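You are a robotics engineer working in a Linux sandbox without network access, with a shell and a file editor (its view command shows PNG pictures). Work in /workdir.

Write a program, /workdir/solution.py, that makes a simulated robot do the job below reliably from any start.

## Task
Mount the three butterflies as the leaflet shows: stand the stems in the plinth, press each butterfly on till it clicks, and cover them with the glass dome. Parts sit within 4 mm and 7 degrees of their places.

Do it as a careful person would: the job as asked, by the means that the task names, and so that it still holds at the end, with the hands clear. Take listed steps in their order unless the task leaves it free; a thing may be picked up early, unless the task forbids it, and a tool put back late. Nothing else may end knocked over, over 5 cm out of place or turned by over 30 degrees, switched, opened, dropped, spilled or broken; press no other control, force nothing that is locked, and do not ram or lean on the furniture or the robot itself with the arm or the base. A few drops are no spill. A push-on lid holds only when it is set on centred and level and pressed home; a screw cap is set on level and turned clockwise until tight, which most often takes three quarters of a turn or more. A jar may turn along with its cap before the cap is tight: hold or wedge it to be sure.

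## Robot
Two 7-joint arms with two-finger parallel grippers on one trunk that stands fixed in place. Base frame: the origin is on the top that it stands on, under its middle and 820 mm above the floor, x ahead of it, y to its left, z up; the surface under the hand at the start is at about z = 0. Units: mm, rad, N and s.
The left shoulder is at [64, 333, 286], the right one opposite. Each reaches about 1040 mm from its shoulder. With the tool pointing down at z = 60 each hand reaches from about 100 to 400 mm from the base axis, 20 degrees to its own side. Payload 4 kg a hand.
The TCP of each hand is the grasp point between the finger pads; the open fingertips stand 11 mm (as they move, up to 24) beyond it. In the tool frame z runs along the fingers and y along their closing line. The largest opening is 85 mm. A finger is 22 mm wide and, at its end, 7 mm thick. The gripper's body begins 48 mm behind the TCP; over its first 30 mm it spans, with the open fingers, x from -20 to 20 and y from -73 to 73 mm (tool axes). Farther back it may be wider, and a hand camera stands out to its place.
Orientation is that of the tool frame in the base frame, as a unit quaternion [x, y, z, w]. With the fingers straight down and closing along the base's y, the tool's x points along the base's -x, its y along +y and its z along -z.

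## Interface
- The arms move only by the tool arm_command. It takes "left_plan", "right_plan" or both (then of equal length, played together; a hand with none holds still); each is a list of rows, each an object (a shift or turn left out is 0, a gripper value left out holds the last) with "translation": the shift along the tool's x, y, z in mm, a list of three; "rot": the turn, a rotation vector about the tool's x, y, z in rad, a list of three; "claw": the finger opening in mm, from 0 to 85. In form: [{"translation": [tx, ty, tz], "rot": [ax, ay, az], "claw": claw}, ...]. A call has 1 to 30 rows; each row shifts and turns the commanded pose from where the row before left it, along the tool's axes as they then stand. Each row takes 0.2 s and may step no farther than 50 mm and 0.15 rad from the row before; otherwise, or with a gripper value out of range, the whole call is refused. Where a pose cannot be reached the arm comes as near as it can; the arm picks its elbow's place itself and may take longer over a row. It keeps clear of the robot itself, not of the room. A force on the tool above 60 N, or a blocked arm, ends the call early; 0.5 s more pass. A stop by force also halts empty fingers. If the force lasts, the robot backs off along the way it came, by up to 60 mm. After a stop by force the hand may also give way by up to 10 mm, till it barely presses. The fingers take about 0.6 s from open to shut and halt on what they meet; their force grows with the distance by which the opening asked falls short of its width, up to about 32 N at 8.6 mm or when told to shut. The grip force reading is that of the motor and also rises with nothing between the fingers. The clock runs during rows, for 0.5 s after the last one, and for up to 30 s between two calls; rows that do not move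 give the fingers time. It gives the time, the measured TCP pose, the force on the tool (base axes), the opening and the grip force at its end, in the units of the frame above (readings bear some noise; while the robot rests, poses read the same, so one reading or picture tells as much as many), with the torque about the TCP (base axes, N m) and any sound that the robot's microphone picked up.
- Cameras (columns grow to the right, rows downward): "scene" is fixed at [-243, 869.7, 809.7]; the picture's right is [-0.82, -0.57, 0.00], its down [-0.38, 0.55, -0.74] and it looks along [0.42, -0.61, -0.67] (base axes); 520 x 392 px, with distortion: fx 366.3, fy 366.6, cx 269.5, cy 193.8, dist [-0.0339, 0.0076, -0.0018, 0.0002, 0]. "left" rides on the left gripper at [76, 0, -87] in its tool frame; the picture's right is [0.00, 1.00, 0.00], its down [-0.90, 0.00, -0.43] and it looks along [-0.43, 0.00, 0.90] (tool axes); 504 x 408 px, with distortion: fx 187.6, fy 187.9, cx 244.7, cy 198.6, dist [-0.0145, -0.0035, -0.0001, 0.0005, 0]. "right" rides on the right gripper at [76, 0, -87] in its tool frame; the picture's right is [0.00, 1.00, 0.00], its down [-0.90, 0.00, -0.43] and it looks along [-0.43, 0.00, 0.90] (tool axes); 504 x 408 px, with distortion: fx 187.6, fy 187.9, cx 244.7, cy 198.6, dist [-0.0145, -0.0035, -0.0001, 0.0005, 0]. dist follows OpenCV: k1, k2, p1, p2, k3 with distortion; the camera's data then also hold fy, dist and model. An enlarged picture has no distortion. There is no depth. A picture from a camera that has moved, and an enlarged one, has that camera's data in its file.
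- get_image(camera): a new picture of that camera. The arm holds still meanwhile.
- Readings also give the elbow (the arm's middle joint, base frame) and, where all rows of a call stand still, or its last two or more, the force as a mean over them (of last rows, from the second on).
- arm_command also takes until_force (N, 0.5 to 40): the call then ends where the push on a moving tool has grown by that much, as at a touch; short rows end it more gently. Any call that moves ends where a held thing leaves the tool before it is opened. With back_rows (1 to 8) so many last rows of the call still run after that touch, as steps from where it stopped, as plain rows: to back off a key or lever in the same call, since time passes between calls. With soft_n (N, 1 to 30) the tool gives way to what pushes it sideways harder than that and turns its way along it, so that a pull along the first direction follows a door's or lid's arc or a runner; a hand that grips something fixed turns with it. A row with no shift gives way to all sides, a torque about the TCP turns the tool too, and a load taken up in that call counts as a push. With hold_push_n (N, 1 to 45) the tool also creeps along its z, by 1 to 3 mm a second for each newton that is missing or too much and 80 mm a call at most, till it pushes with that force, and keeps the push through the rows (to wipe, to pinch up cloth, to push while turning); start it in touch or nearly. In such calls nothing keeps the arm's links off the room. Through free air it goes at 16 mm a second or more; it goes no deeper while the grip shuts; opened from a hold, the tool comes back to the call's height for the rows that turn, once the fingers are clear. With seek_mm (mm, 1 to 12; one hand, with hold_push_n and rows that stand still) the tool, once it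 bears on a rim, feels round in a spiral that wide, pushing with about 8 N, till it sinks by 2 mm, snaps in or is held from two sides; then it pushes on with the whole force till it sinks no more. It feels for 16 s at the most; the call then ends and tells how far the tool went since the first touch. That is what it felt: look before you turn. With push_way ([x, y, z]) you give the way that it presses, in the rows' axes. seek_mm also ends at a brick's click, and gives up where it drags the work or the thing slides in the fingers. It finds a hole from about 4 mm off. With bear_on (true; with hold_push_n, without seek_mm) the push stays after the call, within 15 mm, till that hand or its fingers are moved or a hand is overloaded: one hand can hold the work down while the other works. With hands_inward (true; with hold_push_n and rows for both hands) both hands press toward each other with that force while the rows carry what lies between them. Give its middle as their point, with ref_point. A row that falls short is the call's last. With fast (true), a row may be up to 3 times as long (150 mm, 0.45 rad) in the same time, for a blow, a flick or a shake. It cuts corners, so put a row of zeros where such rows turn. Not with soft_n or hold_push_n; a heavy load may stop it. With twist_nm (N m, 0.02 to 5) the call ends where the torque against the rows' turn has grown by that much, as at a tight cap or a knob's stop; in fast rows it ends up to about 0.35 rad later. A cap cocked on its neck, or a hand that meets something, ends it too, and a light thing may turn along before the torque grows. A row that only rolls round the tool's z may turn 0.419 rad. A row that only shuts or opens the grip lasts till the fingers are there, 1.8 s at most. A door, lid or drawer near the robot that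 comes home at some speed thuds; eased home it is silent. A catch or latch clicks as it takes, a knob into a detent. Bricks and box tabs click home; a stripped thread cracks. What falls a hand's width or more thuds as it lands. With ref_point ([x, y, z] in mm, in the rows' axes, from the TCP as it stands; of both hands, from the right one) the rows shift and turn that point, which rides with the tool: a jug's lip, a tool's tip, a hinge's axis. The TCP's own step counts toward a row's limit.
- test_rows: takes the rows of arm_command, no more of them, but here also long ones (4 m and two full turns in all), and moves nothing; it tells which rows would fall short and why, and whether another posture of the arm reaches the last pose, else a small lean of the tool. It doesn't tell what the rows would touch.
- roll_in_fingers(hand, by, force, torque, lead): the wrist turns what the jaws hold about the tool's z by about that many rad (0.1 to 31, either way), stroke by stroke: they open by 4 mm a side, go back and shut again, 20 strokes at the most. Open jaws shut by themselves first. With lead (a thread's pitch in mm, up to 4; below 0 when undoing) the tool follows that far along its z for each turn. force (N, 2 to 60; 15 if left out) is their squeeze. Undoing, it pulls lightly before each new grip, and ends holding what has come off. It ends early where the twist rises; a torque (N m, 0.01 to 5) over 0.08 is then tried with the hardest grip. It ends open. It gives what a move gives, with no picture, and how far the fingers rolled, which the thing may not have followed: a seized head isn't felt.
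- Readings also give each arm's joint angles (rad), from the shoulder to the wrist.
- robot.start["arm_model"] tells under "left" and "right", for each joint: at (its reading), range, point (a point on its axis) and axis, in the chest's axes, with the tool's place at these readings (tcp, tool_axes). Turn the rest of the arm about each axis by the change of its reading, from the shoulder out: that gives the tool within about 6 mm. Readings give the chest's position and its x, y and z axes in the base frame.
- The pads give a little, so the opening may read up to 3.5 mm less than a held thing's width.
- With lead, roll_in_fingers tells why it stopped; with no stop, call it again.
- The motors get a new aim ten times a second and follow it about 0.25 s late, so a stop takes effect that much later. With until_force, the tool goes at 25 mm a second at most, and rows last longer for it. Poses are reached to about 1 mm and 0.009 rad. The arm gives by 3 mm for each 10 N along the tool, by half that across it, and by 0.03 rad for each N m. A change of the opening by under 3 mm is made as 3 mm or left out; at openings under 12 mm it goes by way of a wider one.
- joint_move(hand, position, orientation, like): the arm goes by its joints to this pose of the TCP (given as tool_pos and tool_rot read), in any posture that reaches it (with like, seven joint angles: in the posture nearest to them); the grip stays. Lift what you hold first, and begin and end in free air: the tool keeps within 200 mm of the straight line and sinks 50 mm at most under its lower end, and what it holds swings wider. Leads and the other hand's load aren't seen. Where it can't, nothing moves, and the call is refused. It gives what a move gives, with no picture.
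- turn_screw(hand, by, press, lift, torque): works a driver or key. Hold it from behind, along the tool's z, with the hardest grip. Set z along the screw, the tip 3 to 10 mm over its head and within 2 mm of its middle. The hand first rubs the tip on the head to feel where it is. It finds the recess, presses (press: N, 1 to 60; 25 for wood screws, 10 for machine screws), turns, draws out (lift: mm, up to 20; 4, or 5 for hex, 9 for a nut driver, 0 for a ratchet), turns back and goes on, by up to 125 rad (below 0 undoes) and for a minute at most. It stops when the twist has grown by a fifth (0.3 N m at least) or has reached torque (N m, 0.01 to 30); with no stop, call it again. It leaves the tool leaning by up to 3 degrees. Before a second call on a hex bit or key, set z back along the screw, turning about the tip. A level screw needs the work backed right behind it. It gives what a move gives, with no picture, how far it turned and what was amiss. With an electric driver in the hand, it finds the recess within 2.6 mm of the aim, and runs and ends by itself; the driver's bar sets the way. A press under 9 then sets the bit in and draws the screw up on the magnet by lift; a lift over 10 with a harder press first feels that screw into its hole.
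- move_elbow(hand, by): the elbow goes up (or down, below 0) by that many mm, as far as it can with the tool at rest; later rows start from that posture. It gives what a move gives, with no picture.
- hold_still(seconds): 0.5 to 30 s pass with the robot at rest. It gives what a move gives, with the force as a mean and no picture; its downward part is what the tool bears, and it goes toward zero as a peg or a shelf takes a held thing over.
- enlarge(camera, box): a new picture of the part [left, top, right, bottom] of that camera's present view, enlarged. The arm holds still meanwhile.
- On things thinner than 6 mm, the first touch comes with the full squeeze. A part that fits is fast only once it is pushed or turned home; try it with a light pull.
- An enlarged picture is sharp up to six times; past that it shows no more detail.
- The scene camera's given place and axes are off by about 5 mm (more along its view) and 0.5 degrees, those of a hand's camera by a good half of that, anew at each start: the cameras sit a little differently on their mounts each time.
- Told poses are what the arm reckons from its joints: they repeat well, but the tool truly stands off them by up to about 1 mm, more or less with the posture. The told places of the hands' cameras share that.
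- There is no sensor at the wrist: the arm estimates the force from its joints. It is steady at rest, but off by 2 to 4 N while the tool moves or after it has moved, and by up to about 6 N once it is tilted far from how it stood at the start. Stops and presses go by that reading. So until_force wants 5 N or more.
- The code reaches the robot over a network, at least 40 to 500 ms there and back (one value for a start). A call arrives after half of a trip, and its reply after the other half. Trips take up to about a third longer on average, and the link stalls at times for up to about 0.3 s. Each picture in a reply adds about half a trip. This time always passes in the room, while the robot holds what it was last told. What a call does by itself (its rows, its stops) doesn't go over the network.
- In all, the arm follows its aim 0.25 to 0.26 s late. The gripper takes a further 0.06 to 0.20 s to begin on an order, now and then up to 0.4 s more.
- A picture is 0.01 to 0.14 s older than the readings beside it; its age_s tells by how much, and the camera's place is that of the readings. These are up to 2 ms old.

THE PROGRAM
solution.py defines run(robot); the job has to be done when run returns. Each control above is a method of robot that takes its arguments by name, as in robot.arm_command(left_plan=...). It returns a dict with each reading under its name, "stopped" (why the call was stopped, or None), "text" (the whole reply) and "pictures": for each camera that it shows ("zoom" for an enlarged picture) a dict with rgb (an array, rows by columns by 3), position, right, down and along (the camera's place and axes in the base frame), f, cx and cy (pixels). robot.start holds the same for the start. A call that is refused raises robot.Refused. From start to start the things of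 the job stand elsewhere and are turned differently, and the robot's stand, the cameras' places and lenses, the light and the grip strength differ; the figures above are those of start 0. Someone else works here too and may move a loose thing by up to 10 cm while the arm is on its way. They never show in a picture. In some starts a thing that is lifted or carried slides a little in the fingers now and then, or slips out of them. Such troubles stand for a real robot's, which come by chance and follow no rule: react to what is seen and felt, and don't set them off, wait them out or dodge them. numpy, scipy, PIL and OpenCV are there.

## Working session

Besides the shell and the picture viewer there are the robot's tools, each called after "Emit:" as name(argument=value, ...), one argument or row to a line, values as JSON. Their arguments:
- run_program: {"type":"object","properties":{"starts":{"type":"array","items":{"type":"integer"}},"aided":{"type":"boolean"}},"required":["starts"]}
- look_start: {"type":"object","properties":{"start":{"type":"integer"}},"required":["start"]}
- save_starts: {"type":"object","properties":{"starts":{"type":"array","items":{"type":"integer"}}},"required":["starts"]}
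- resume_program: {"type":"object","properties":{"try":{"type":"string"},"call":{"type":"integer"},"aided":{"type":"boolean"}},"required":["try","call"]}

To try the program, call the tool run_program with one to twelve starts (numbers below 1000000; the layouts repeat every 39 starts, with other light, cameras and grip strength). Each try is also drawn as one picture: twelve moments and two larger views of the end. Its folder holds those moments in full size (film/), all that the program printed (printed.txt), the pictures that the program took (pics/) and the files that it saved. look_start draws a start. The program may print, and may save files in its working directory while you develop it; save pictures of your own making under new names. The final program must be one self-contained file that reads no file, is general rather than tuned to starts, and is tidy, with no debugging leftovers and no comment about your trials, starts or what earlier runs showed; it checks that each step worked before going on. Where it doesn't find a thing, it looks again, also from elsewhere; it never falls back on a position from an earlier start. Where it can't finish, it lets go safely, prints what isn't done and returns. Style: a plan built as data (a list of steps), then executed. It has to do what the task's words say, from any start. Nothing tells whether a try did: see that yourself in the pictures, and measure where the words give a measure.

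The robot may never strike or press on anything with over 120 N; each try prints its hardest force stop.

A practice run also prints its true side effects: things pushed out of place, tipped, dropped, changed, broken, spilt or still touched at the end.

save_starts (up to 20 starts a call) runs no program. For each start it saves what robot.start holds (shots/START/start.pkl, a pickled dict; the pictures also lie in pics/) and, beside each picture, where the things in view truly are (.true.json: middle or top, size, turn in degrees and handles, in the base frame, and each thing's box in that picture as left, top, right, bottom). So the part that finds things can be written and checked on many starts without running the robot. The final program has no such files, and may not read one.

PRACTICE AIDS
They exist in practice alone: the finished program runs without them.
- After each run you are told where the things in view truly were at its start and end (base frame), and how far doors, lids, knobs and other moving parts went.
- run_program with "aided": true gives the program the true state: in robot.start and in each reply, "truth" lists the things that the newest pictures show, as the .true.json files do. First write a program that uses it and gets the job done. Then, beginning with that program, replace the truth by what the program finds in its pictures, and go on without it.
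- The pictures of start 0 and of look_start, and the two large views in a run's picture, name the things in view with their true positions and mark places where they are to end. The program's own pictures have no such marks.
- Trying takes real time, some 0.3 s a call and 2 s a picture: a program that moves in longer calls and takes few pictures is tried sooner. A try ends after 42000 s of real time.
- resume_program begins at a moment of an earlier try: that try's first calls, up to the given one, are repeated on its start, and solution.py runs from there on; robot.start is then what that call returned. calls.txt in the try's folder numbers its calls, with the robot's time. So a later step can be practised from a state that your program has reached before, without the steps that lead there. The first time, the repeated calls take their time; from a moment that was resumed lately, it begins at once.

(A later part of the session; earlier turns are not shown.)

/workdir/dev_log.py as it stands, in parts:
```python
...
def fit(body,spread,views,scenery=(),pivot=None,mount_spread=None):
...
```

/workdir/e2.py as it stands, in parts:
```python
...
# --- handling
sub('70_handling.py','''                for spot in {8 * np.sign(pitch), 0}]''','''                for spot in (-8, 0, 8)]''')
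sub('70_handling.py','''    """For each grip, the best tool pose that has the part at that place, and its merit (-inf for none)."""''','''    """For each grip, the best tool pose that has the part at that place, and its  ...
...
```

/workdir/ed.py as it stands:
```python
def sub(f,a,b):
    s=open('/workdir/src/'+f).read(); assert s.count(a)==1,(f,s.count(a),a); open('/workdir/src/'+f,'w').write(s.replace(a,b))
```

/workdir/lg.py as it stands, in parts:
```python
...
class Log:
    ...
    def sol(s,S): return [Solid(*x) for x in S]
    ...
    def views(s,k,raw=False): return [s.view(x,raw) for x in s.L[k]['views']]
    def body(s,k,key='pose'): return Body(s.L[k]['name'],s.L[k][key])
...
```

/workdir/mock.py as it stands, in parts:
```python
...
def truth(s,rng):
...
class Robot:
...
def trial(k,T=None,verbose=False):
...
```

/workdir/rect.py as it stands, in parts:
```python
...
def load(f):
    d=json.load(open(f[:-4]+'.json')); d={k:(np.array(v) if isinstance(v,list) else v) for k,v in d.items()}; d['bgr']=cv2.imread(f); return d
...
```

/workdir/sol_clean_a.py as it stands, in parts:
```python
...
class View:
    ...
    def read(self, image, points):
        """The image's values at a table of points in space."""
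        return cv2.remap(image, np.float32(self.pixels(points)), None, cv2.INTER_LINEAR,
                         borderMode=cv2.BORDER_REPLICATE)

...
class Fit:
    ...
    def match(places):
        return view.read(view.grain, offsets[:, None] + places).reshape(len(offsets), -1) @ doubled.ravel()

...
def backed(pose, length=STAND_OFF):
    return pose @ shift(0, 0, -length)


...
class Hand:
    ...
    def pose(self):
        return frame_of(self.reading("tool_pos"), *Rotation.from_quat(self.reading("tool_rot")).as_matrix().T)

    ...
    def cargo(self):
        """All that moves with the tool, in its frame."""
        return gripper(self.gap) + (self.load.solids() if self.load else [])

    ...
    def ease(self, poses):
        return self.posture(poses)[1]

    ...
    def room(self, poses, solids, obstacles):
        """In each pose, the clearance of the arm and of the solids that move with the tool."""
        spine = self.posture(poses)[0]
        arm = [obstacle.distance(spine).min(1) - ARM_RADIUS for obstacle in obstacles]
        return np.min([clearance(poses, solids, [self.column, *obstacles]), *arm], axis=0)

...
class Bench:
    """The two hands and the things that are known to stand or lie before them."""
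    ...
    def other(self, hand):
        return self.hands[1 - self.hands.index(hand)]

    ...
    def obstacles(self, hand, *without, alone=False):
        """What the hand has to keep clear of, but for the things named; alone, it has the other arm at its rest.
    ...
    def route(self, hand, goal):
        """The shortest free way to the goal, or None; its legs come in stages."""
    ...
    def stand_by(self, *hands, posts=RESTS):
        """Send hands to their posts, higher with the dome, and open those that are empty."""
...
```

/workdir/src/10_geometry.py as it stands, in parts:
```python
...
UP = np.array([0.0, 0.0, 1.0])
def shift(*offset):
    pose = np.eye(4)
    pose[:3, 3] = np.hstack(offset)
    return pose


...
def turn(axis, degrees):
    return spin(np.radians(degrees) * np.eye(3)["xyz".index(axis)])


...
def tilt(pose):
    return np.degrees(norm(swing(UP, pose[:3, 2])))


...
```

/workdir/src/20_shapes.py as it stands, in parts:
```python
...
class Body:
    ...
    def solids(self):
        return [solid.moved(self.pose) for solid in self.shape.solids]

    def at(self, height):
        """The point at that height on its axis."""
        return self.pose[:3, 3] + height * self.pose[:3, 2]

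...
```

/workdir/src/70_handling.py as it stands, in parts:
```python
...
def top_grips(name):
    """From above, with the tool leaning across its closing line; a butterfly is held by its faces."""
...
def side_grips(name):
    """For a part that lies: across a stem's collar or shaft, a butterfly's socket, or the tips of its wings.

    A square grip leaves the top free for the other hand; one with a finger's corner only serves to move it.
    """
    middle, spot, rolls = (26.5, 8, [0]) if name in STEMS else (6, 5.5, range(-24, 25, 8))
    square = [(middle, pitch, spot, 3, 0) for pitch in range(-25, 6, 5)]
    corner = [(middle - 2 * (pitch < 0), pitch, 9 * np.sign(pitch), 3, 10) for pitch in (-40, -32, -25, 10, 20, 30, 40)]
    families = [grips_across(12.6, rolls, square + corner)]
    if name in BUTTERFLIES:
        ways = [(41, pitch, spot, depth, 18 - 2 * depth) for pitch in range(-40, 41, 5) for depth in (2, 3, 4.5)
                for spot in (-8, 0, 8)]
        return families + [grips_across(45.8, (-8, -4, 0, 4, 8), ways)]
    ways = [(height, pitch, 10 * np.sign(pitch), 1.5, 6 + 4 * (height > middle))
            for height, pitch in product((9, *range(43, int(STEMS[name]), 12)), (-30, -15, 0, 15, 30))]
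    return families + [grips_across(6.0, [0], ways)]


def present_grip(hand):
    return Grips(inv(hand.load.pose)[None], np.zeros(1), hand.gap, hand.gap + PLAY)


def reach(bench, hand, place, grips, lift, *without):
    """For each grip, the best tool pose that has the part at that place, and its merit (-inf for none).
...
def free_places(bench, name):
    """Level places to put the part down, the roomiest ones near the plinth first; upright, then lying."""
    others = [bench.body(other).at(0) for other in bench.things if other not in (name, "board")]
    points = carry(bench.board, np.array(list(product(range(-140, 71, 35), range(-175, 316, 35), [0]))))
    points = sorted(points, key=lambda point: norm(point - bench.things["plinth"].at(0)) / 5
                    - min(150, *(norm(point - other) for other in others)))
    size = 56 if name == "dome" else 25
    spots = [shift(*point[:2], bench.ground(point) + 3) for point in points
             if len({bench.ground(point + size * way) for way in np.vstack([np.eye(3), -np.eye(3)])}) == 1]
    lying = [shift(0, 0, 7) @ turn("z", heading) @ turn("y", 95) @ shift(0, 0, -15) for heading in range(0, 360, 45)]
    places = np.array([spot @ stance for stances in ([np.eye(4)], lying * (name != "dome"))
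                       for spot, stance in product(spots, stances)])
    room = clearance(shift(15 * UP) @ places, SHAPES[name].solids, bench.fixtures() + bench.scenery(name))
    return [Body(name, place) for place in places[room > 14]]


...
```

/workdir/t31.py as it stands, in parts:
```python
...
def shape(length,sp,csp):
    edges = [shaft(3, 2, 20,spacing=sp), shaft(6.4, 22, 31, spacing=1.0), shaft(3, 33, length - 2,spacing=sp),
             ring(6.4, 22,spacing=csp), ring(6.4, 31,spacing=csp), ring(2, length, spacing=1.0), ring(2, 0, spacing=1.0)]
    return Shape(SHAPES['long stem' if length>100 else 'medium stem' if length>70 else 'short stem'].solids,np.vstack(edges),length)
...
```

```bash
cd /workdir; sed -n 352,368p runs/034_start163/printed.txt | cut -c1-210; echo ....; sed -n 510,528p runs/034_start165/printed.txt | cut -c1-260
```

```text
  #316 r rows 9  [313.4, -329.7, 164.0] F[0.6, -0.1, 1.5] gap 52.8 el 5  
  #317 r rows 9  [313.5, -352.1, 164.2] F[-0.1, 0.6, 1.6] gap 52.8 el 8  
  #318 r rows 5  [236.8, -472.4, 77.5] F[-0.4, 2.6, 2.7] gap 52.8 el 35  
F211 take blue butterfly [ 242.1 -414.8   17.6] tilt 99.4 yaw -91.7 q 0.76 sh [0.73 0.78] seen [0.57 1.  ] pics [109, 110] moved 0.6 err [-0.5  0.5  2. ] tilt 100
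  #321 r rows 2  [237.7, -465.6, 61.9] F[-1.2, 0.4, 2.3] gap 52.8 el 31  
  #322 r rows 9 {'until_force': 10} [238.6, -454.3, 30.2] F[-0.6, 0.5, 2.8] gap 52.8 el 19  
  #323 r rows 1  [239.5, -454.3, 29.9] F[-0.2, 1.5, 2.2] gap 52.8 el 20  
  #324 r rows 1  [239.5, -454.6, 30.0] F[-0.8, 1.0, 2.1] gap 45.9 el 20  
  #325 r rows 4  [239.2, -453.9, 52.9] F[-1.8, 0.5, 3.0] gap 45.9 el 27  
  #326 r rows 11  [260.9, -366.1, 104.3] F[0.4, -0.2, 1.3] gap 45.9 el 4  
  #327 r rows 11  [284.8, -275.8, 156.6] F[-0.4, 0.5, 2.0] gap 45.9 el 22  
  #328 r rows 11  [307.1, -189.2, 208.4] F[0.1, 0.1, 1.4] gap 45.9 el 36  
  #329 r rows 11  [329.3, -99.5, 259.8] F[-1.1, 0.0, 2.1] gap 45.9 el 66  
  #330 r elbow el 27 q [0.051, 0.239, -0.267, 1.902, -0.487, 1.173, 1.487]
  #331 l rows 1  [344.6, 179.4, 320.2] F[0.9, -0.7, 0.5] gap 71.3 el 4 stopped in row 1 (right hand): the held thing left the tool; the commanded pose is now the measured one 
Setback: stopped in row 1 (right hand): the held thing left the tool; the commanded pose is now the measured one
  #333 l rows 1  [344.6, 179.4, 320.2] F[0.8, -0.8, 0.6] gap 14.5 el 4  
....
F308 fit_held blue butterfly [ 345.8 -304.4  132.3] tilt 0.4 yaw 179.7 q 0.79 sh [0.85 0.75 0.79] seen [0.42 0.45 0.52] pics [164, 166, 167] moved 0.2 err [-0.1  0.6  0.3] tilt 1
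  #487 l rows 1  [347.0, -302.8, 160.0] F[0.2, -0.6, -0.2] gap 4.8 el 25  
  #488 l rows 1  [346.5, -302.0, 159.2] F[0.6, -0.4, -0.5] gap 4.8 el 25  
  #489 l rows 1  [346.9, -302.0, 158.9] F[1.2, -0.6, -0.5] gap 4.8 el 25  
  #490 l rows 9 {'until_force': 7} [346.9, -302.0, 147.1] F[0.9, 0.5, 5.8] gap 4.8 el 26  
  #491 l rows 1  [347.2, -301.5, 147.1] F[0.7, 0.1, 6.7] gap 4.8 el 26  
  #492 l rows 1  [347.1, -302.1, 147.0] F[0.9, 0.9, 7.8] gap 4.8 el 26  
  #493 l rows 1  [347.5, -302.5, 147.0] F[0.5, 1.1, 9.9] gap 4.8 el 25  
  #494 l rows 1  [347.5, -302.4, 145.9] F[1.2, 0.5, 11.2] gap 4.8 el 26  snap
  #495 l rows 2  [347.8, -301.6, 145.8] F[1.1, 0.6, 6.7] gap 4.8 el 25  
  #496 l rows 1  [347.2, -301.4, 146.2] F[1.1, 0.0, 6.3] gap 4.8 el 26  
  #497 l rows 1  [347.0, -301.2, 146.2] F[0.5, -0.6, -0.7] gap 16.1 el 26  
  #498 l rows 5  [347.2, -296.2, 190.0] F[-0.2, 0.7, -0.9] gap 16.1 el 23  
Setback: the left arm has fallen short
  #500 l rows 6  [348.0, -291.3, 239.9] F[0.8, -0.4, -0.6] gap 16.1 el 17  
  #501 l rows 1  [348.5, -291.7, 240.6] F[-0.1, -0.9, -0.8] gap 16.1 el 17  
  #502 l rows 8  [346.1, -56.6, 279.9] F[0.2, -0.3, -0.2] gap 16.1 el 13  
  #503 l rows 8  [345.9, 181.5, 320.1] F[0.3, 0.0, 0.2] gap 16.1 el 2  
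  #504 l rows 1  [345.5, 180.5, 319.8] F[0.4, -0.2, -0.1] gap 85.2 el 3  
```

```bash
cd /workdir; cat > t50.py <<'EOF'
import re,glob,numpy as np
rows=[]
for f in sorted(glob.glob('runs/0[23]*/printed.txt')):
    L=open(f).read().split('\n')
    for i,l in enumerate(L):
        m=re.match(r'F\d+ take (\w+ \w+) \[(.*?)\] tilt ([\d.]+) .* err \[(.*?)\] tilt',l)
        if not m: continue
        p=np.array(m.group(2).split(),float); t=float(m.group(3)); e=np.array(m.group(4).split(),float)
        if t<45 or p[2]>60: continue
        # previous estimate error
        pe=None
        for k in range(i-1,-1,-1):
            mm=re.match(r'F\d+ (check_on|put_aside|find) '+m.group(1).split()[0]+r'.* q ([\d.]+) .* err \[(.*?)\] tilt',L[k])
            if mm and float(mm.group(2))>.5:
                pe=np.array(mm.group(3).split(),float); break
        g=[];z=[]
        for k in range(i+1,min(i+12,len(L))):
            mm=re.match(r'\s+#\d+ \w rows.*?\[([-\d., ]+)\] F.* gap ([-\d.]+)',L[k])
            if mm:
                g.append(float(mm.group(2))); z.append(float(mm.group(1).split(',')[2]))
                if g[-1]<g[0]-2: break
        if len(g)>1: rows.append((f[5:17],m.group(1),p[2],t,e,pe,g[0],g[-1],z[-1]-z[-2]))
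for kind in('butterfly','stem'):
    R=[r for r in rows if kind in r[1]]
    print(kind,len(R),'mean err z',np.mean([r[4][2] for r in R]).round(2),'sd',np.std([r[4][2] for r in R]).round(2))
    for r in R[-60:]:
        print(' ',r[0],r[1][:6],f'z{r[2]:.0f} t{r[3]:.0f} ez {r[4][2]:+.1f} exy {np.hypot(*r[4][:2]):.1f} prev {r[5][2] if r[5] is not None and np.abs(r[5]).max()<8 else None} gap {r[6]:.0f}->{r[7]} dz {r[8]:+.1f}')
EOF
python3 t50.py
```

```text
butterfly 86 mean err z -0.41 sd 0.87
  030_start95/ orange z16 t98 ez -0.5 exy 0.9 prev 0.6 gap 50->45.9 dz -0.4
  030_start95/ orange z16 t98 ez -0.4 exy 0.9 prev 0.9 gap 19->12.5 dz +0.0
  030_start95/ orange z15 t98 ez -0.5 exy 0.6 prev 0.3 gap 19->12.5 dz -0.1
  032_start125 blue b z15 t98 ez -0.5 exy 0.2 prev None gap 51->45.8 dz +1.3
  032_start154 blue b z14 t88 ez -0.1 exy 0.7 prev -1.7 gap 51->45.2 dz +0.9
  032_start154 blue b z14 t96 ez -1.5 exy 1.2 prev 0.2 gap 19->11.6 dz -0.6
  033_start17/ orange z14 t98 ez -1.7 exy 0.3 prev None gap 52->45.9 dz +0.4
  033_start17/ orange z14 t98 ez -1.9 exy 0.4 prev None gap 52->45.9 dz +0.6
  033_start17/ orange z14 t98 ez -1.9 exy 0.4 prev None gap 52->45.9 dz +1.6
  033_start17/ orange z14 t98 ez -2.5 exy 0.2 prev None gap 52->45.9 dz +1.1
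  033_start17/ orange z14 t98 ez -2.2 exy 0.5 prev None gap 52->45.9 dz +1.9
  033_start17/ orange z14 t98 ez -2.0 exy 0.3 prev None gap 52->45.9 dz +1.5
  033_start2/p blue b z16 t99 ez -0.5 exy 0.3 prev None gap 52->52.5 dz -12.0
  033_start2/p blue b z16 t99 ez -0.5 exy 0.8 prev None gap 52->52.5 dz -13.7
  033_start2/p blue b z16 t99 ez -0.7 exy 0.8 prev None gap 52->46.0 dz +0.3
  033_start2/p blue b z16 t99 ez -0.4 exy 0.9 prev None gap 52->52.5 dz -13.2
  033_start2/p blue b z16 t99 ez -0.5 exy 0.4 prev None gap 52->52.5 dz -13.6
  033_start2/p blue b z16 t100 ez +0.3 exy 0.3 prev None gap 52->46.0 dz +0.2
  033_start22/ blue b z15 t92 ez -0.9 exy 0.3 prev None gap 52->46.0 dz +0.8
  033_start22/ blue b z12 t89 ez -1.5 exy 0.9 prev None gap 52->46.0 dz +0.4
  033_start22/ blue b z13 t89 ez -1.1 exy 0.7 prev None gap 52->46.0 dz +0.3
  033_start22/ blue b z16 t98 ez -0.2 exy 0.4 prev 0.0 gap 52->46.0 dz +1.3
  033_start22/ blue b z15 t98 ez -0.8 exy 0.9 prev 0.0 gap 53->46.0 dz +1.3
  033_start22/ blue b z15 t98 ez -1.0 exy 0.1 prev 0.0 gap 53->46.0 dz +1.6
  033_start37/ blue b z14 t88 ez -0.6 exy 0.6 prev None gap 52->45.8 dz +0.2
  033_start37/ blue b z14 t88 ez -0.5 exy 0.9 prev None gap 52->45.8 dz +0.1
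  033_start37/ blue b z14 t88 ez -0.6 exy 0.9 prev None gap 52->45.8 dz +0.1
  033_start37/ blue b z14 t88 ez -0.6 exy 1.0 prev None gap 52->45.8 dz -0.3
  033_start37/ blue b z14 t88 ez +0.4 exy 1.0 prev None gap 52->45.8 dz +0.5
  033_start37/ blue b z14 t88 ez -0.2 exy 0.9 prev None gap 53->45.8 dz +0.2
  033_start5/p blue b z23 t108 ez +0.7 exy 0.2 prev None gap 52->30.0 dz +6.3
  033_start7/p blue b z15 t99 ez -0.7 exy 1.4 prev None gap 52->46.0 dz +0.3
  033_start7/p blue b z15 t99 ez -0.7 exy 1.2 prev None gap 53->46.0 dz +1.4
  033_start7/p blue b z15 t100 ez -0.7 exy 0.8 prev None gap 52->46.0 dz +1.6
  033_start7/p blue b z19 t114 ez -0.8 exy 0.7 prev -0.6 gap 52->46.0 dz +0.2
  033_start7/p blue b z20 t115 ez -0.6 exy 1.3 prev -0.6 gap 52->46.0 dz +1.2
  033_start7/p blue b z19 t114 ez -0.7 exy 1.2 prev -0.6 gap 52->48.8 dz +1.3
  033_start8/p blue b z18 t103 ez -1.4 exy 0.5 prev None gap 52->46.0 dz +1.4
  033_start8/p blue b z18 t103 ez -1.3 exy 0.1 prev None gap 52->46.0 dz -0.1
  033_start8/p blue b z14 t98 ez -1.5 exy 0.6 prev None gap 52->46.0 dz +0.7
  033_start8/p blue b z14 t98 ez -1.7 exy 0.8 prev None gap 52->46.0 dz -0.4
  033_start8/p blue b z16 t99 ez -0.6 exy 1.1 prev None gap 52->46.0 dz +1.0
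  033_start8/p blue b z15 t98 ez -0.3 exy 1.1 prev None gap 53->46.0 dz +0.8
  034_start157 blue b z13 t86 ez -0.9 exy 0.8 prev None gap 20->12.4 dz +0.1
  034_start158 blue b z17 t99 ez +0.2 exy 0.2 prev None gap 53->46.0 dz +0.4
  034_start161 blue b z22 t108 ez +0.1 exy 0.1 prev None gap 52->46.0 dz +0.1
  034_start163 blue b z18 t99 ez +2.0 exy 0.7 prev None gap 53->45.9 dz +0.1
  034_start163 blue b z9 t97 ez +1.3 exy 0.5 prev 1.0 gap 19->11.6 dz -0.1
  034_start165 orange z15 t96 ez -0.1 exy 1.3 prev 0.1 gap 52->46.1 dz +0.2
  034_start165 blue b z14 t90 ez +0.4 exy 0.7 prev 0.2 gap 19->12.5 dz +0.1
  034_start170 blue b z16 t98 ez -0.5 exy 0.5 prev None gap 53->46.1 dz -0.1
  034_start171 orange z17 t102 ez +0.6 exy 0.5 prev None gap 53->46.1 dz +0.1
  034_start173 orange z14 t98 ez -2.4 exy 1.2 prev None gap 52->45.9 dz +0.0
  034_start178 blue b z17 t93 ez +0.6 exy 0.2 prev None gap 53->0.0 dz +1.3
  034_start178 blue b z6 t85 ez +0.3 exy 1.1 prev -0.2 gap 19->11.7 dz +0.1
  034_start178 blue b z10 t98 ez +1.8 exy 0.5 prev 0.6 gap 19->0.0 dz +4.9
  034_start178 blue b z10 t98 ez +1.7 exy 0.5 prev 0.4 gap 20->0.0 dz +4.6
  034_start178 blue b z8 t98 ez +0.4 exy 0.3 prev 0.3 gap 19->12.5 dz +0.0
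  034_start181 blue b z16 t100 ez +0.0 exy 1.6 prev None gap 20->12.0 dz +0.5
  034_start188 yellow z16 t101 ez -0.5 exy 0.7 prev 1.0 gap 19->12.5 dz -0.1
stem 10 mean err z -23.49 sd 15.03
  022_start91/ medium z12 t81 ez -31.6 exy 263.9 prev None gap 20->0.0 dz +0.1
  022_start91/ medium z12 t80 ez -31.6 exy 263.9 prev None gap 19->0.0 dz +0.2
  022_start91/ medium z11 t81 ez -32.8 exy 263.5 prev None gap 20->0.0 dz +0.1
  022_start91/ medium z11 t83 ez -34.9 exy 261.8 prev None gap 19->0.0 dz +0.4
  022_start91/ medium z13 t80 ez -30.4 exy 261.5 prev None gap 85->19.2 dz -185.1
  022_start91/ medium z13 t88 ez -35.6 exy 261.6 prev None gap 85->18.8 dz -189.1
  022_start91/ medium z18 t96 ez -35.9 exy 261.2 prev None gap 20->0.0 dz +0.0
  026_start75/ long s z20 t100 ez +0.5 exy 0.3 prev -0.9 gap 19->12.9 dz +0.3
  030_start85/ long s z43 t94 ez -0.6 exy 0.3 prev -0.8 gap 20->12.7 dz -0.2
  030_start98/ short  z6 t91 ez -2.0 exy 0.8 prev -1.6 gap 19->12.8 dz +0.1
```

```bash
cd /workdir; cp -r src src_v6; grep -n "def fit" -A62 src/30_vision.py | sed -n 1,110p
```

```text
137:def fit(body, spread, views, scenery=(), pivot=None, mount_spread=None):
138-    """Move the body till its outline lies on the views' edges.
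139-
140-    spread tells how far it may be off along and round the pivot's axes (mm, degrees).  Each view
141-    may be off by its own doubt, and with mount_spread all views may share an error of the camera.
142-    """
143-    pivot = body.pose if pivot is None else pivot
144-    blocks = [spread, mount_spread or [0] * 6] + [[view.doubt] * 3 + [0] * 3 for view in views]
145-    scales = np.array(blocks, float) * np.r_[1, 1, 1, np.radians([1, 1, 1])]
146-    x, dice, eyes = np.zeros(scales.size), np.random.default_rng(0), [view.eye for view in views]
147-    shares, seen = np.zeros(len(views)), np.zeros(len(views))
148-
149-    def state():
150-        amounts = x.reshape(-1, 6) * scales
151-        frame = pivot @ twist(amounts[0])
152-        return frame, body.moved(frame @ inv(pivot)), amounts[1] + amounts[2:]
153-
154-    for looseness in (1.0, 0.25, 0.0):
155-        frame, moved, slips = state()
156-        parts, scatter = [], 0.0
157-        for index, view in enumerate(views):
158-            view = copy(view)
159-            view.eye = eyes[index] @ twist(slips[index])
160-            points, along, across, weights = outline(moved, view.eye[:3, 3])
161-            shown = view.shows(points, scenery)
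162-            seen[index] = weights[shown].sum() / weights.sum() if shown.sum() > 5 else 0
163-            if seen[index]:
164-                points, along, across, weights = points[shown], along[shown], across[shown], weights[shown]
165-                levers = np.zeros((len(points), *scales.shape))
166-                levers[:, 0] = lever(frame, points, across)
167-                levers[:, 1] = levers[:, 2 + index] = -lever(view.eye, points, across)
168-                levers = (levers * scales).reshape(len(points), -1)
169-                scatter = max(scatter, looseness * np.percentile(norm(levers, axis=1), 80))
170-                places, strengths, pixel = edge_marks(view, points, along, across, 1 + 2.5 * scatter)
171-                parts.append((levers, places + (levers @ x)[:, None], strengths, weights,
172-                              np.hypot(0.5 * pixel, 0.15), np.full(len(points), index)))
173-        if not parts:
174-            break
175-        *tables, owners = map(np.concatenate, zip(*parts))
176-        starts = x + looseness * np.linspace(0, 1.3, 1500 if looseness else 1)[:, None] ** 0.5 * dice.normal(
177-            size=(1500 if looseness else 1, x.size))
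178-        x, matches = settle(*tables, starts, scatter * np.array([0.3, 0.15, 0.07, 0]))
179-        shares = np.bincount(owners, matches * tables[3], len(views)) / np.maximum(
180-            np.bincount(owners, tables[3], len(views)), 1e-9)
181-    _, moved, slips = state()
182-    return Fit(moved, shares, seen, slips)
183-
184-
185-def likeness(body, offsets, view):
186-    """For each offset of the body, how well its outline follows the view's edges (1 at best).
187-
188-    Edges that run on past the ends of a stem count against it.
189-    """
190-    points, along, _, weights = outline(body, view.eye[:3, 3])
191-    some = slice(None, None, max(1, len(points) // 70))
192-    points, along, weights = points[some], along[some], weights[some]
193-    dx, dy = unit(view.pixels(points + along) - view.pixels(points)).T
194-    doubled = np.c_[dx * dx - dy * dy, 2 * dx * dy] * (weights / weights.sum())[:, None]
195-
196-    def match(places):
197-        return view.read(view.grain, offsets[:, None] + places).reshape(len(offsets), -1) @ doubled.ravel()
198-
199-    scores, span = match(points), body.shape.length * body.pose[:3, 2]
```

```bash
cd /workdir; cat lg.py | head -40
```

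```text
from dv import *
import os
class Log:
    def __init__(s,d):
        s.d=d if os.path.isdir(d) else glob.glob(f'/workdir/runs/{d}*')[0]
        s.L=pickle.load(open(s.d+'/log.pkl','rb')); s.files=sorted(glob.glob(s.d+'/pics/*zoom*.png'))
    def sol(s,S): return [Solid(*x) for x in S]
    def view(s,spec,raw=False):
        i,eye,doubt,bl=spec; v=vload(s.files[i],doubt); v.blockers=s.sol(bl); v.id=i
        v.raw=v.eye
        if not raw: v.eye=eye
        return v
    def views(s,k,raw=False): return [s.view(x,raw) for x in s.L[k]['views']]
    def body(s,k,key='pose'): return Body(s.L[k]['name'],s.L[k][key])
    def ims(s,k,sc=2,crop=True,key='pose',extra=()):
        e=s.L[k]
        return [draw(v,[s.body(k,key)]+[s.body(j) for j in extra],sl,sc,s.sol(e['scenery']),crop) for v,sl in zip(s.views(k),e['slips'])]
if __name__=='__main__':
    g=Log(sys.argv[1]); sc=float(sys.argv[2]); ims=[]
    for k in sys.argv[3:]:
        ims+=g.ims(int(k.rstrip('f')),sc,not k.endswith('f'))
    sheet(ims)
```

```bash
cd /workdir; cat > t51.py <<'EOF'
from lg import *
res=[]
for d in sorted(glob.glob('runs/034_*'))+sorted(glob.glob('runs/030_*'))+['runs/026_start75']:
    if not os.path.exists(d+'/log.pkl'): continue
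    g=Log(d)
    for k,e in enumerate(g.L):
        if e['tag'][0]=='take' and e['truth'] and tilt(e['pose0'])>45 and e['pose0'][2,3]<60:
            b=g.body(k,'pose0'); c=np.array(e['truth']['centre']); L=b.shape.length/2
            out=[(b.at(L)-c)[2],(g.body(k).at(L)-c)[2]]; q=[e['quality']]; xy=[norm((g.body(k).at(L)-c)[:2])]
            sp=1.3*np.array([2,2,2,6,6,6.]); sp[2]=0.4
            F=fit(b,sp,g.views(k),g.sol(e['scenery']),shift(b.at(22)))
            out.append((F.body.at(L)-c)[2]); q.append(F.quality); xy.append(norm((F.body.at(L)-c)[:2]))
            print(d[5:],e['name'][:8],np.round(out,1),np.round(q,2),np.round(xy,1),round(tilt(e['pose'])-e['truth']['tilt'],1),round(tilt(F.body.pose)-e['truth']['tilt'],1)); res.append(out)
res=np.array(res); print(res.mean(0),res.std(0))
EOF
python3 t51.py
```

```text
034_start157 blue but [-0.7 -0.9 -0.8] [0.73 0.73] [0.8 0.8] -0.6 -0.6
034_start158 blue but [0.  0.2 0.1] [0.81 0.81] [0.3 0.2] 0.3 0.3
034_start161 blue but [-0.5  0.1 -0.2] [0.8 0.8] [0.1 0.2] -0.9 -0.9
034_start163 blue but [2.6 2.  2.3] [0.76 0.76] [0.7 0.6] -0.6 -0.7
034_start163 blue but [1.  1.3 1.2] [0.75 0.75] [0.5 0.5] -0.0 0.0
034_start165 orange b [ 0.1 -0.1 -0.1] [0.8 0.8] [1.4 1.4] -0.5 -0.5
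034_start165 blue but [0.2 0.4 0.3] [0.81 0.81] [0.6 0.7] 0.8 0.7
034_start170 blue but [ 0.5 -0.5  0.1] [0.78 0.77] [0.5 0.4] 1.0 1.1
034_start171 orange b [0.2 0.6 0.4] [0.79 0.79] [0.4 0.5] -0.9 -0.9
034_start173 orange b [-2.3 -2.4 -2.3] [0.8 0.8] [1.2 1.1] 0.6 0.7
034_start178 blue but [0.5 0.6 0.6] [0.72 0.73] [0.2 0.2] 0.7 0.7
034_start178 blue but [-0.2  0.3  0.1] [0.76 0.76] [1.1 1.1] 0.6 0.6
034_start178 blue but [0.6 1.8 1.2] [0.71 0.71] [0.5 0.5] 0.8 0.7
034_start178 blue but [0.4 1.7 0.9] [0.71 0.71] [0.5 0.5] 0.6 0.5
034_start178 blue but [0.3 0.4 0.4] [0.73 0.74] [0.3 0.3] 0.9 1.0
034_start181 blue but [1.2 0.  0.6] [0.77 0.76] [1.5 1.4] -0.3 -0.3
034_start188 yellow b [ 1.  -0.5  0.4] [0.83 0.83] [0.7 0.7] 0.3 0.5
030_start73 orange b [-0.3  0.1 -0. ] [0.8 0.8] [0.6 0.6] -1.0 -0.9
030_start73 blue but [ 0.2 -0.4 -0. ] [0.77 0.77] [0.5 0.6] 0.1 0.1
030_start74 yellow b [ 0.2 -0.6 -0.1] [0.74 0.73] [0.6 0.6] 0.9 0.9
030_start74 yellow b [-0.2 -1.  -0.5] [0.77 0.77] [1.5 1.4] 0.6 0.6
030_start74 orange b [ 0.6 -1.5 -0.2] [0.81 0.79] [0.6 0.3] 1.2 1.7
030_start74 blue but [0.6 0.  0.5] [0.1 0.1] [39.2 39.3] -7.0 -8.6
030_start74 blue but [ 0.6 -0.   0.5] [0.07 0.07] [39.7 39.4] -4.8 -4.7
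030_start74 blue but [ 0.4 -0.2  0.1] [0.76 0.76] [1.5 1.4] 0.4 0.4
030_start79 blue but [ 0.4 -0.3  0. ] [0.75 0.75] [0.1 0.2] -0.7 -0.8
030_start79 blue but [ 0.2 -0.8 -0.3] [0.78 0.77] [0.5 0.4] -0.3 -0.5
030_start80 blue but [-1.5 -0.  -0.7] [0.78 0.78] [0.9 0.7] 0.3 0.2
030_start80 blue but [-1.8 -0.  -0.8] [0.78 0.78] [0.9 0.8] 0.3 0.2
030_start80 blue but [ 0.3 -0.1  0.2] [0.75 0.76] [0.7 0.5] -0.0 0.0
030_start85 long ste [-0.8 -0.6 -1. ] [0.75 0.76] [0.3 0.5] 0.6 0.2
030_start85 blue but [2.5 0.6 1.4] [0.76 0.76] [1.  0.8] -0.5 -0.6
030_start86 blue but [1.8 0.4 1.2] [0.73 0.72] [1.  1.2] 0.2 0.4
030_start87 blue but [-0.4 -0.1 -0.3] [0.81 0.81] [0.2 0.1] -0.2 -0.2
030_start88 blue but [-1.2 -1.4 -1.3] [0.82 0.82] [0.3 0.3] 0.6 0.6
030_start91 orange b [ 1.6 -0.1  1.1] [0.77 0.75] [0.9 1.1] 1.4 1.5
030_start95 orange b [0.7 1.  0.9] [0.77 0.77] [0.5 0.5] 0.9 0.9
030_start95 orange b [0.2 0.1 0.2] [0.77 0.76] [0.8 0.7] 1.1 1.1
030_start95 orange b [ 0.6 -0.5  0.1] [0.76 0.75] [0.9 0.8] 0.8 0.9
030_start95 orange b [ 0.9 -0.4  0.4] [0.8  0.79] [0.9 0.6] 0.8 1.0
030_start95 orange b [ 0.3 -0.5 -0.1] [0.78 0.78] [0.6 0.4] 0.7 0.8
030_start98 short st [-1.6 -2.  -1.7] [0.74 0.74] [0.8 0.7] 1.4 1.3
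026_start75 long ste [-0.9  0.5 -0.5] [0.76 0.76] [0.3 0.7] 0.6 0.4
[ 0.19 -0.07  0.1 ] [0.99 0.89 0.82]
```

```bash
cd /workdir; cat t12.py | head -70; cat build.sh
```

```text
from mock import *
_r=Bench.route
def route(s,hand,goal):
    L=_r(s,hand,goal)
    if L is None and sys._getframe(1).f_code.co_name=='travel':
        print('NO ROUTE',hand.side,sys._getframe(2).f_code.co_name,sys._getframe(3).f_code.co_name); o=s.other(hand)
        print(hand.pose[:3].T.ravel(),'\n',goal[:3].T.ravel(),'\n other',o.pose[:3].T.ravel())
        ob=s.obstacles(hand); ends=np.array([hand.pose,goal]); print(hand.room(ends,hand.cargo(),ob),hand.ease(ends))
    return L
Bench.route=route
for k in sys.argv[1:]: trial(int(k))
#!/bin/sh
# build.sh [dev]
cd /workdir
if [ "$1" = dev ]; then cat src/[1-8]*.py dev_log.py > solution.py; else cat src/[1-8]*.py > solution.py; fi
python3 -m py_compile solution.py && wc -l solution.py
```

```bash
cd /workdir; python3 - <<'EOF'
from ed import sub
sub('70_handling.py',"square = [(middle, pitch, spot, 3, 0) for","square = [(middle, pitch, spot, 3.6, 0) for")
EOF
./build.sh; (timeout 560 python3 t12.py 0 1 2 5 6 7 8 9 10 11 > o1.txt 2>&1 &) ; timeout 560 python3 t12.py 14 15 16 17 22 25 31 32 34 35 37 > o2.txt 2>&1; cat o1.txt o2.txt | cut -c1-200
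```

```text
1767 solution.py
0 [ 275. -250.] r:long(10) l:medium(0) l:short(10) r:yellow(30) r:dome(0) put_down l:orange(4) hand_over r:orange(44) l:blue(20) r:dome(0) OK calls 219 rows 1331 ease -0.06 cpu 42
1 [ 275. -250.] r:long(10) l:medium(0) l:short(0) r:yellow(30) l:orange(20) r:blue(27w) hand_over put_down l:blue(10) hand_over r:blue(48) r:dome(0) OK calls 215 rows 1257 ease 0.04 cpu 57
2 [ 275. -250.] r:long(10) l:medium(0) l:short(0) r:yellow(30) l:orange(20) r:blue(26w) hand_over l:blue(65) r:dome(0) OK calls 205 rows 1228 ease 0.02 cpu 35
5 [ 275. -250.] r:long(10) l:medium(0) l:short(0) r:yellow(30) l:orange(20) r:blue(19w) hand_over l:blue(63) r:dome(0) OK calls 208 rows 1256 ease 0.01 cpu 35
6 [ 275. -250.] r:long(10) l:medium(0) l:short(0) l:yellow(4w) hand_over r:yellow(48) put_down l:yellow(0) l:orange(20) l:blue(4) hand_over r:blue(48) r:dome(0) OK calls 221 rows 1339 ease 0.02 cpu 47
7 [ 325. -250.] r:long(10) l:medium(10) r:short(20) r:yellow(20) r:orange(20) r:blue(20w) hand_over l:blue(58) r:dome(0) OK calls 220 rows 1348 ease 0.09 cpu 59
8 [ 325. -200.] l:long(0) l:medium(0) l:short(0) r:yellow(20) l:orange(20) l:blue(10w) hand_over r:blue(58) r:dome(0) OK calls 195 rows 1158 ease 0.10 cpu 58
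9 [ 325. -250.] r:long(10) l:medium(10) l:short(10) r:yellow(20) r:orange(20) r:blue(10) hand_over l:blue(52) r:dome(0) OK calls 216 rows 1352 ease 0.01 cpu 73
14 [ 275. -250.] r:long(10) l:medium(0) l:short(10) r:yellow(30) l:orange(20) l:blue(7w) hand_over r:blue(36) r:dome(0) OK calls 192 rows 1145 ease -0.01 cpu 37
15 [ 275. -250.] r:long(10) l:medium(0) l:short(0) r:yellow(30) l:orange(12w) hand_over r:orange(70) l:blue(20) r:dome(0) OK calls 202 rows 1231 ease 0.04 cpu 37
Traceback (most recent call last):
  File "/workdir/solution.py", line 1754, in run
    mount(bench, step)
    ~~~~~^^^^^^^^^^^^^
  File "/workdir/solution.py", line 1691, in mount
    hand, heard = pick(bench, step) if is_on_stem else fetch(bench, step), len(bench.link.sounds)
                                                       ~~~~~^^^^^^^^^^^^^
  File "/workdir/solution.py", line 1575, in fetch
    put_aside(bench, hand)
    ~~~~~~~~~^^^^^^^^^^^^^
  File "/workdir/solution.py", line 1556, in put_aside
    put_down(bench, hand, lambda place: best_pick(bench, STEP_OF[name], place)[0] > HANDY)
    ~~~~~~~~^^^^^^^^^^^^^^^^^^^^^^^^^^^^^^^^^^^^^^^^^^^^^^^^^^^^^^^^^^^^^^^^^^^^^^^^^^^^^^
  File "/workdir/mock.py", line 59, in g
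    notes.append(n); name=a[1].load.name; f(*a,**kw); a[0].things[name]=a[0].things[name].moved(shift(0,0,6)); return
                                          ~^^^^^^^^^
  File "/workdir/solution.py", line 1499, in put_down
    raise Setback(f"there is no place to put the {hand.load.name} down")
Setback: there is no place to put the blue butterfly down

During handling of the above exception, another exception occurred:

Traceback (most recent call last):
  File "/workdir/mock.py", line 67, in trial
    try: G['run'](R)
         ~~~~~~~~^^^
  File "/workdir/solution.py", line 1759, in run
    back_away(bench)
    ~~~~~~~~~^^^^^^^
  File "/workdir/solution.py", line 1732, in back_away
    bench.link.call("hold_still", seconds=0.5)    # fingers that have lost their load may still be shutting
    ~~~~~~~~~~~~~~~^^^^^^^^^^^^^^^^^^^^^^^^^^^
  File "/workdir/solution.py", line 693, in call
    reply = getattr(self.robot, control)(**arguments)
            ~~~~~~~^^^^^^^^^^^^^^^^^^^^^
AttributeError: 'Robot' object has no attribute 'hold_still'
16 [ 275. -250.] r:long(10) l:medium(0) l:short(0) l:yellow(7) hand_over r:yellow(64) l:orange(20) r:blue(21w) hand_over put_down [Setback: there is no place to put the blue butterfly down] calls 155 
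17 [ 275. -250.] r:long(10) l:medium(0) l:short(10) r:yellow(30) l:orange(9w) hand_over r:orange(74) l:blue(20) r:dome(0) OK calls 210 rows 1281 ease -0.09 cpu 45
22 [ 275. -250.] r:long(10) l:medium(0) l:short(0) r:yellow(30) l:orange(20) l:blue(17w) hand_over r:blue(39) r:dome(0) OK calls 201 rows 1215 ease 0.01 cpu 46
25 [ 275. -250.] r:long(10) l:medium(0) l:short(0) r:yellow(30) l:orange(20) l:blue(0) hand_over r:blue(55) r:dome(0) OK calls 202 rows 1191 ease 0.02 cpu 36
31 [ 275. -250.] r:long(10) l:medium(0) l:short(0) r:yellow(30) l:orange(8) hand_over put_down l:orange(10) hand_over r:orange(60) l:blue(20) r:dome(0) OK calls 217 rows 1318 ease 0.08 cpu 46
32 [ 275. -250.] r:long(10) l:medium(0) l:short(0) l:yellow(14) hand_over put_down l:yellow(8) hand_over r:yellow(38) l:orange(20) l:blue(20) r:dome(0) OK calls 227 rows 1382 ease 0.02 cpu 52
34 [ 275. -250.] r:long(10) l:medium(0) l:short(0) r:yellow(30) l:orange(20) l:blue(0) hand_over r:blue(55) r:dome(0) OK calls 189 rows 1124 ease 0.04 cpu 36
35 [ 275. -250.] r:long(10) l:medium(0) r:short(20) l:yellow(30) hand_over put_down l:yellow(5) hand_over r:yellow(30) l:orange(20) l:blue(9) hand_over r:blue(48) r:dome(0) OK calls 233 rows 1381 ease
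37 [ 275. -250.] r:long(10) l:medium(0) r:short(20) r:yellow(30) l:orange(20) l:blue(8) hand_over r:blue(52) r:dome(0) OK calls 190 rows 1080 ease 0.03 cpu 43
```

```bash
cd /workdir; cat mock.py
```

```text
"""kinematic mock: planning only"""
import sys,json,pickle,glob,time,traceback
G={}
exec(compile(''.join(open(f).read() for f in sorted(glob.glob('/workdir/src/[1-8]*.py'))),'/workdir/solution.py','exec'),G)
globals().update({k:v for k,v in G.items() if not k.startswith('__')})
np.set_printoptions(precision=1,suppress=True,linewidth=200)
def truth(s,rng):
    T={}
    for c in ['scene','left','right']:
        for t in json.load(open(f'/workdir/shots/{s}/pics/000_{c}.true.json'))['things']: T[t['name']]=t
    out={}
    for n in SHAPES:
        t=[t for k,t in T.items() if all(w in k for w in n.split()) and 'foot_top_z' in t and n not in('board','plinth')]
        if not t: continue
        t=t[0]; c=np.array(t['centre'],float); L=SHAPES[n].length
        if t['tilt']>45: out[n]=Body(n,shift(c)@turn('z',t['yaw']+90+180)@turn('y',t['tilt'])@shift(0,0,-L/2))
        else: out[n]=Body(n,shift(c[0],c[1],t['foot_top_z'][0])@turn('z',t['yaw']+90))
        if t['tilt']>45:
            z=out[n].at(6)[2]; 
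    p=out['long stem'].at(0)
    by=round((p[1]-47)/50)*50; bx=[x for x in (275,325) if min(abs(p[0]-x-h[0]) for h in RACK_HOLES)<2][0]
    out['board']=Body('board',shift(bx,by,0)); out['plinth']=Body('plinth',shift(bx,by-56,8))
    return out
class Robot:
    class Refused(Exception): pass
    def __init__(s,k):
        s.start=pickle.load(open(f'/workdir/shots/{k}/start.pkl','rb')); s.r=dict(s.start); s.rows=0; s.calls=0; s.worst=(99,); s.ease=9
    def arm_command(s,until_force=None,**k):
        s.calls+=1
        for h in s.bench.hands:
            P=h.pose; Ps=[P]
            for row in k.get(h.side+'_plan',[]):
                s.rows+=1
                t=np.array(row.get('translation',[0,0,0.])); r=np.array(row.get('rot',[0,0,0.]))
                assert norm(t)<=50 and norm(r)<=.15
                P=P@shift(t)@spin(r); Ps.append(P)
                if 'claw' in row: s.r[h.side+'_finger_gap']=row['claw'] or (h.gap-PLAY if min(abs(h.gap-w) for w in (16,14.8,34))<.01 else h.gap-6.5)
            s.r[h.side+'_tool_pos']=P[:3,3]; s.r[h.side+'_tool_rot']=Rotation.from_matrix(P[:3,:3]).as_quat()
            if len(Ps)>1: s.r[h.side+'_elbow']=h.posture(P[None])[0][0,0]; s.ease=min(s.ease,h.ease(np.array(Ps)).min())
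        return dict(s.r,stopped=None)
def trial(k,T=None,verbose=False):
    rng=np.random.default_rng(k); T=T or truth(k%1000,rng); R=Robot(k%1000%40); notes=[]
    def survey(bench):
        R.bench=bench
        for n,b in T.items(): bench.things.setdefault(n,b)
        bench.stand_by(*bench.hands,posts=LOOKOUTS[(bench.doubts-1)%3]); bench.doubts=0
    G['survey']=survey
    class V:
        def __init__(s,h): s.eye=h.pose@h.mount
    Bench.view=lambda s,h,p=None:V(h)
    G['fit']=lambda body,spread,views,*a:Fit(body,np.ones(len(views)),np.ones(len(views)),np.zeros((len(views),6)))
    def slide(bench,hand,step): hand.move(tool_for(hand,step.seat(bench)),5.); return True
    G['slide_home']=slide
    G['press']=lambda hand,c:True
    def wrap(n,f):
        def g(*a,**kw):
            if n=='take': notes.append(f"{a[1].side[0]}:{a[2].name.split()[0]}({tilt(a[3]@turn('x',180)):.0f}{'w' if a[4].width>40 else ''})")
            elif n=='put_down':
                notes.append(n); name=a[1].load.name; f(*a,**kw); a[0].things[name]=a[0].things[name].moved(shift(0,0,6)); return
            else: notes.append(n)
            return f(*a,**kw)
        G[n]=g
    for n in ('take','hand_over','put_down'): wrap(n,globals()[n])
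    G['print']=lambda *a:notes.append('['+' '.join(map(str,a))+']')
    G['PATIENCE']=2
    t=time.process_time()
    try: G['run'](R)
    except Exception: traceback.print_exc()
    print(k,T['board'].at(0)[:2],' '.join(notes).replace('[The butterflies are mounted and covered.]','OK'),f'calls {R.calls} rows {R.rows} ease {R.ease:.2f} cpu {time.process_time()-t:.0f}',flush=True)
if __name__=='__main__':
    for k in sys.argv[1:]: trial(int(k))
```

```bash
cd /workdir; python3 - <<'EOF'
s=open('mock.py').read()
s=s.replace("def trial(k,T=None","    def hold_still(s,**k): return dict(s.r,stopped=None)\ndef trial(k,T=None")
open('mock.py','w').write(s)
EOF
cat > t52.py <<'EOF'
import mock
from mock import *
_p=put_down
def pd(bench,hand,is_handy=lambda p:True):
    bench.stand_by(bench.other(hand))
    places=free_places(bench,hand.load.name)
    print('places',len(places),'load pose\n',hand.load.pose, 'gap',hand.gap)
    ok=[(p,*reach(bench,hand,p,present_grip(hand),30)) for p in places]
    ok=[(p,m[0],q[0]) for p,m,q in ok if m[0]>-np.inf]
    print('reachable',len(ok), 'routes',sum(bool(bench.route(hand,shift(25*UP)@q)) for p,m,q in ok[:10]))
    print('here',hand.pose, hand.ease(hand.pose[None]), hand.room(hand.pose[None],hand.cargo(),bench.obstacles(hand)))
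    for n in bench.things: print(n,bench.things[n].at(0), hand.room(hand.pose[None],hand.cargo(),bench.body(n).solids()))
    for lift in (10,20,40,90): 
        P=shift(lift*UP)@hand.pose; print(lift,hand.ease(P[None]),hand.room(P[None],hand.cargo(),bench.obstacles(hand)))
    for b in (10,30,60,140): 
        P=backed(hand.pose,b); print('b',b,hand.ease(P[None]),hand.room(P[None],hand.cargo(),bench.obstacles(hand)))
    return _p(bench,hand,is_handy)
mock.put_down=pd
np.set_printoptions(precision=2)
trial(16)
EOF
python3 t52.py 2>&1 | cut -c1-250
```

```text
places 257 load pose
 [[  0.34   0.05   0.94 -32.07]
 [  0.14  -0.99   0.    -0.  ]
 [  0.93   0.13  -0.34  31.66]
 [  0.     0.     0.     1.  ]] gap 45.8
reachable 0 routes 0
here [[   0.68   -0.72   -0.13  192.8 ]
 [  -0.66   -0.68    0.33 -419.41]
 [  -0.32   -0.14   -0.94   51.93]
 [   0.      0.      0.      1.  ]] [0.03] [11.32]
dome [300. -51.   8.] [20.]
long stem [ 296. -306.   14.] [20.]
medium stem [ 264.5 -287.8   14. ] [20.]
short stem [ 264.5 -324.2   14. ] [20.]
blue butterfly [ 167.   -387.91    9.62] [-1.6]
orange butterfly [ 264.5 -287.8   79. ] [20.]
yellow butterfly [ 264.5 -324.2   49. ] [20.]
board [ 275. -250.    0.] [11.32]
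plinth [ 275. -306.    8.] [20.]
10 [0.05] [19.08]
20 [0.06] [20.]
40 [0.11] [20.]
90 [0.25] [20.]
b 10 [0.07] [17.23]
b 30 [0.14] [20.]
b 60 [0.27] [20.]
b 140 [0.65] [20.]
places 257 load pose
 [[  0.34   0.05   0.94 -32.07]
 [  0.14  -0.99   0.    -0.  ]
 [  0.93   0.13  -0.34  31.66]
 [  0.     0.     0.     1.  ]] gap 45.8
reachable 0 routes 0
here [[   1.    0.   -0.  324.]
 [   0.   -1.   -0. -450.]
 [  -0.    0.   -1.  313.]
 [   0.    0.    0.    1.]] [0.6] [20.]
dome [300. -51.   8.] [20.]
long stem [ 296. -306.   14.] [20.]
medium stem [ 264.5 -287.8   14. ] [20.]
short stem [ 264.5 -324.2   14. ] [20.]
blue butterfly [ 167.   -387.91    9.62] [-1.6]
orange butterfly [ 264.5 -287.8   79. ] [20.]
yellow butterfly [ 264.5 -324.2   49. ] [20.]
board [ 275. -250.    0.] [20.]
plinth [ 275. -306.    8.] [20.]
10 [0.57] [20.]
20 [0.53] [20.]
40 [0.47] [20.]
90 [0.31] [20.]
b 10 [0.57] [20.]
b 30 [0.5] [20.]
b 60 [0.4] [20.]
b 140 [0.15] [20.]
places 257 load pose
 [[  0.34   0.05   0.94 -32.07]
 [  0.14  -0.99   0.    -0.  ]
 [  0.93   0.13  -0.34  31.66]
 [  0.     0.     0.     1.  ]] gap 45.8
reachable 0 routes 0
here [[   1.    0.   -0.  275.]
 [   0.   -1.   -0. -610.]
 [  -0.    0.   -1.  330.]
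 [   0.    0.    0.    1.]] [0.54] [20.]
dome [300. -51.   8.] [20.]
long stem [ 296. -306.   14.] [20.]
medium stem [ 264.5 -287.8   14. ] [20.]
short stem [ 264.5 -324.2   14. ] [20.]
blue butterfly [ 167.   -387.91    9.62] [-1.6]
orange butterfly [ 264.5 -287.8   79. ] [20.]
yellow butterfly [ 264.5 -324.2   49. ] [20.]
board [ 275. -250.    0.] [20.]
plinth [ 275. -306.    8.] [20.]
10 [0.51] [20.]
20 [0.47] [20.]
40 [0.41] [20.]
90 [0.25] [20.]
b 10 [0.51] [20.]
b 30 [0.44] [20.]
b 60 [0.35] [20.]
b 140 [0.09] [20.]
16 [ 275. -250.] r:long(10) l:medium(0) l:short(0) l:yellow(7) hand_over r:yellow(64) l:orange(20) r:blue(21w) hand_over put_down [Setback: there is no place to put the blue butterfly down] hand_over put_down [Setback: there is no place to put the bl
```

```bash
cd /workdir; python3 - <<'EOF'
from ed import sub
sub('70_handling.py','''    """Level places to put the part down, the roomiest ones near the plinth first; upright, then lying."""
''','''    """Level places to put the part down, the roomiest ones near the plinth first.

    It stands there, or else it lies; at last it lies a little higher, for fingers that reach past it.
    """
''')
sub('70_handling.py','''    lying = [shift(0, 0, 7) @ turn("z", heading) @ turn("y", 95) @ shift(0, 0, -15) for heading in range(0, 360, 45)]
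    places = np.array([spot @ stance for stances in ([np.eye(4)], lying * (name != "dome"))
                       for spot, stance in product(spots, stances)])
''','''    lying = [[turn("z", heading) @ shift(-15, 0, height) @ turn("y", 95) for heading in range(0, 360, 45)]
             for height in (8, 17) if name != "dome"]
    places = np.array([spot @ stance for stances in ([np.eye(4)], *lying) for spot, stance in product(spots, stances)])
''')
EOF
cat > t53.py <<'EOF'
from mock import *
k=int(sys.argv[1]); rng=np.random.default_rng(k); T=truth(k,rng); R=Robot(k); b=Bench(R); R.bench=b; b.things.update(T); b.doubts=1
b.stand_by(*b.hands)
for name in ('blue butterfly','long stem','short stem'):
    places=free_places(b,name); h=b.hands[1]
    print(name,len(places))
    for fam in side_grips(name)+[top_grips(name)]:
        idx=rng.permutation(len(fam.poses))[:14]; out=[]
        for i in idx:
            h.load=Body(name,inv(fam.poses[i])); b.link.readings['right_finger_gap']=fam.width
            first=next((j for j in range(0,len(places),3) if reach(b,h,places[j],present_grip(h),30)[0][0]>-np.inf),None)
            out.append(first)
        print(' ',fam.width,out,flush=True)
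    h.load=None
EOF
time python3 t53.py 16; python3 t12.py 16
```

```text
blue butterfly 475
  12.6 [75, 306, 267, 42, 48, 72, 75, 78, 36, 126, 54, 261, 45, 258]
  45.8 [291, None, 345, 72, 246, None, 78, 264, 90, 291, 291, 99, None, 6]
  4.8 [None, None, 6, None, 6, 9, 15, 15, None]
long stem 370
  12.6 [66, 54, 39, 192, 69, 198, 39, 12, 105, 192, 54, 54, 36, 39]
  6.0 [201, 36, 135, 285, 54, 192, 42, 48, 54, 57, 42, 96, 39, 45]
  6.0 [0, 0, 0, 0, 0, 0, 0, 0, 0]
short stem 554
  12.6 [42, 288, 75, 72, 42, 39, 42, 36, 48, 288, 144, 39, 72, 36]
  6.0 [36, 39, 69, 54, 45, 126, 42, 39, 39, 36, 39, 39, 36, 51]
  6.0 [0, None, 0, 0, 0, 0, 0, 0, 0]
16 [ 275. -250.] r:long(10) l:medium(0) l:short(0) l:yellow(7) hand_over r:yellow(64) l:orange(20) r:blue(21w) hand_over put_down l:blue(17) hand_over r:blue(52) r:dome(0) OK calls 230 rows 1383 ease -0.05 cpu 51
real	0m32.561s
user	0m31.563s
sys	0m0.137s
```

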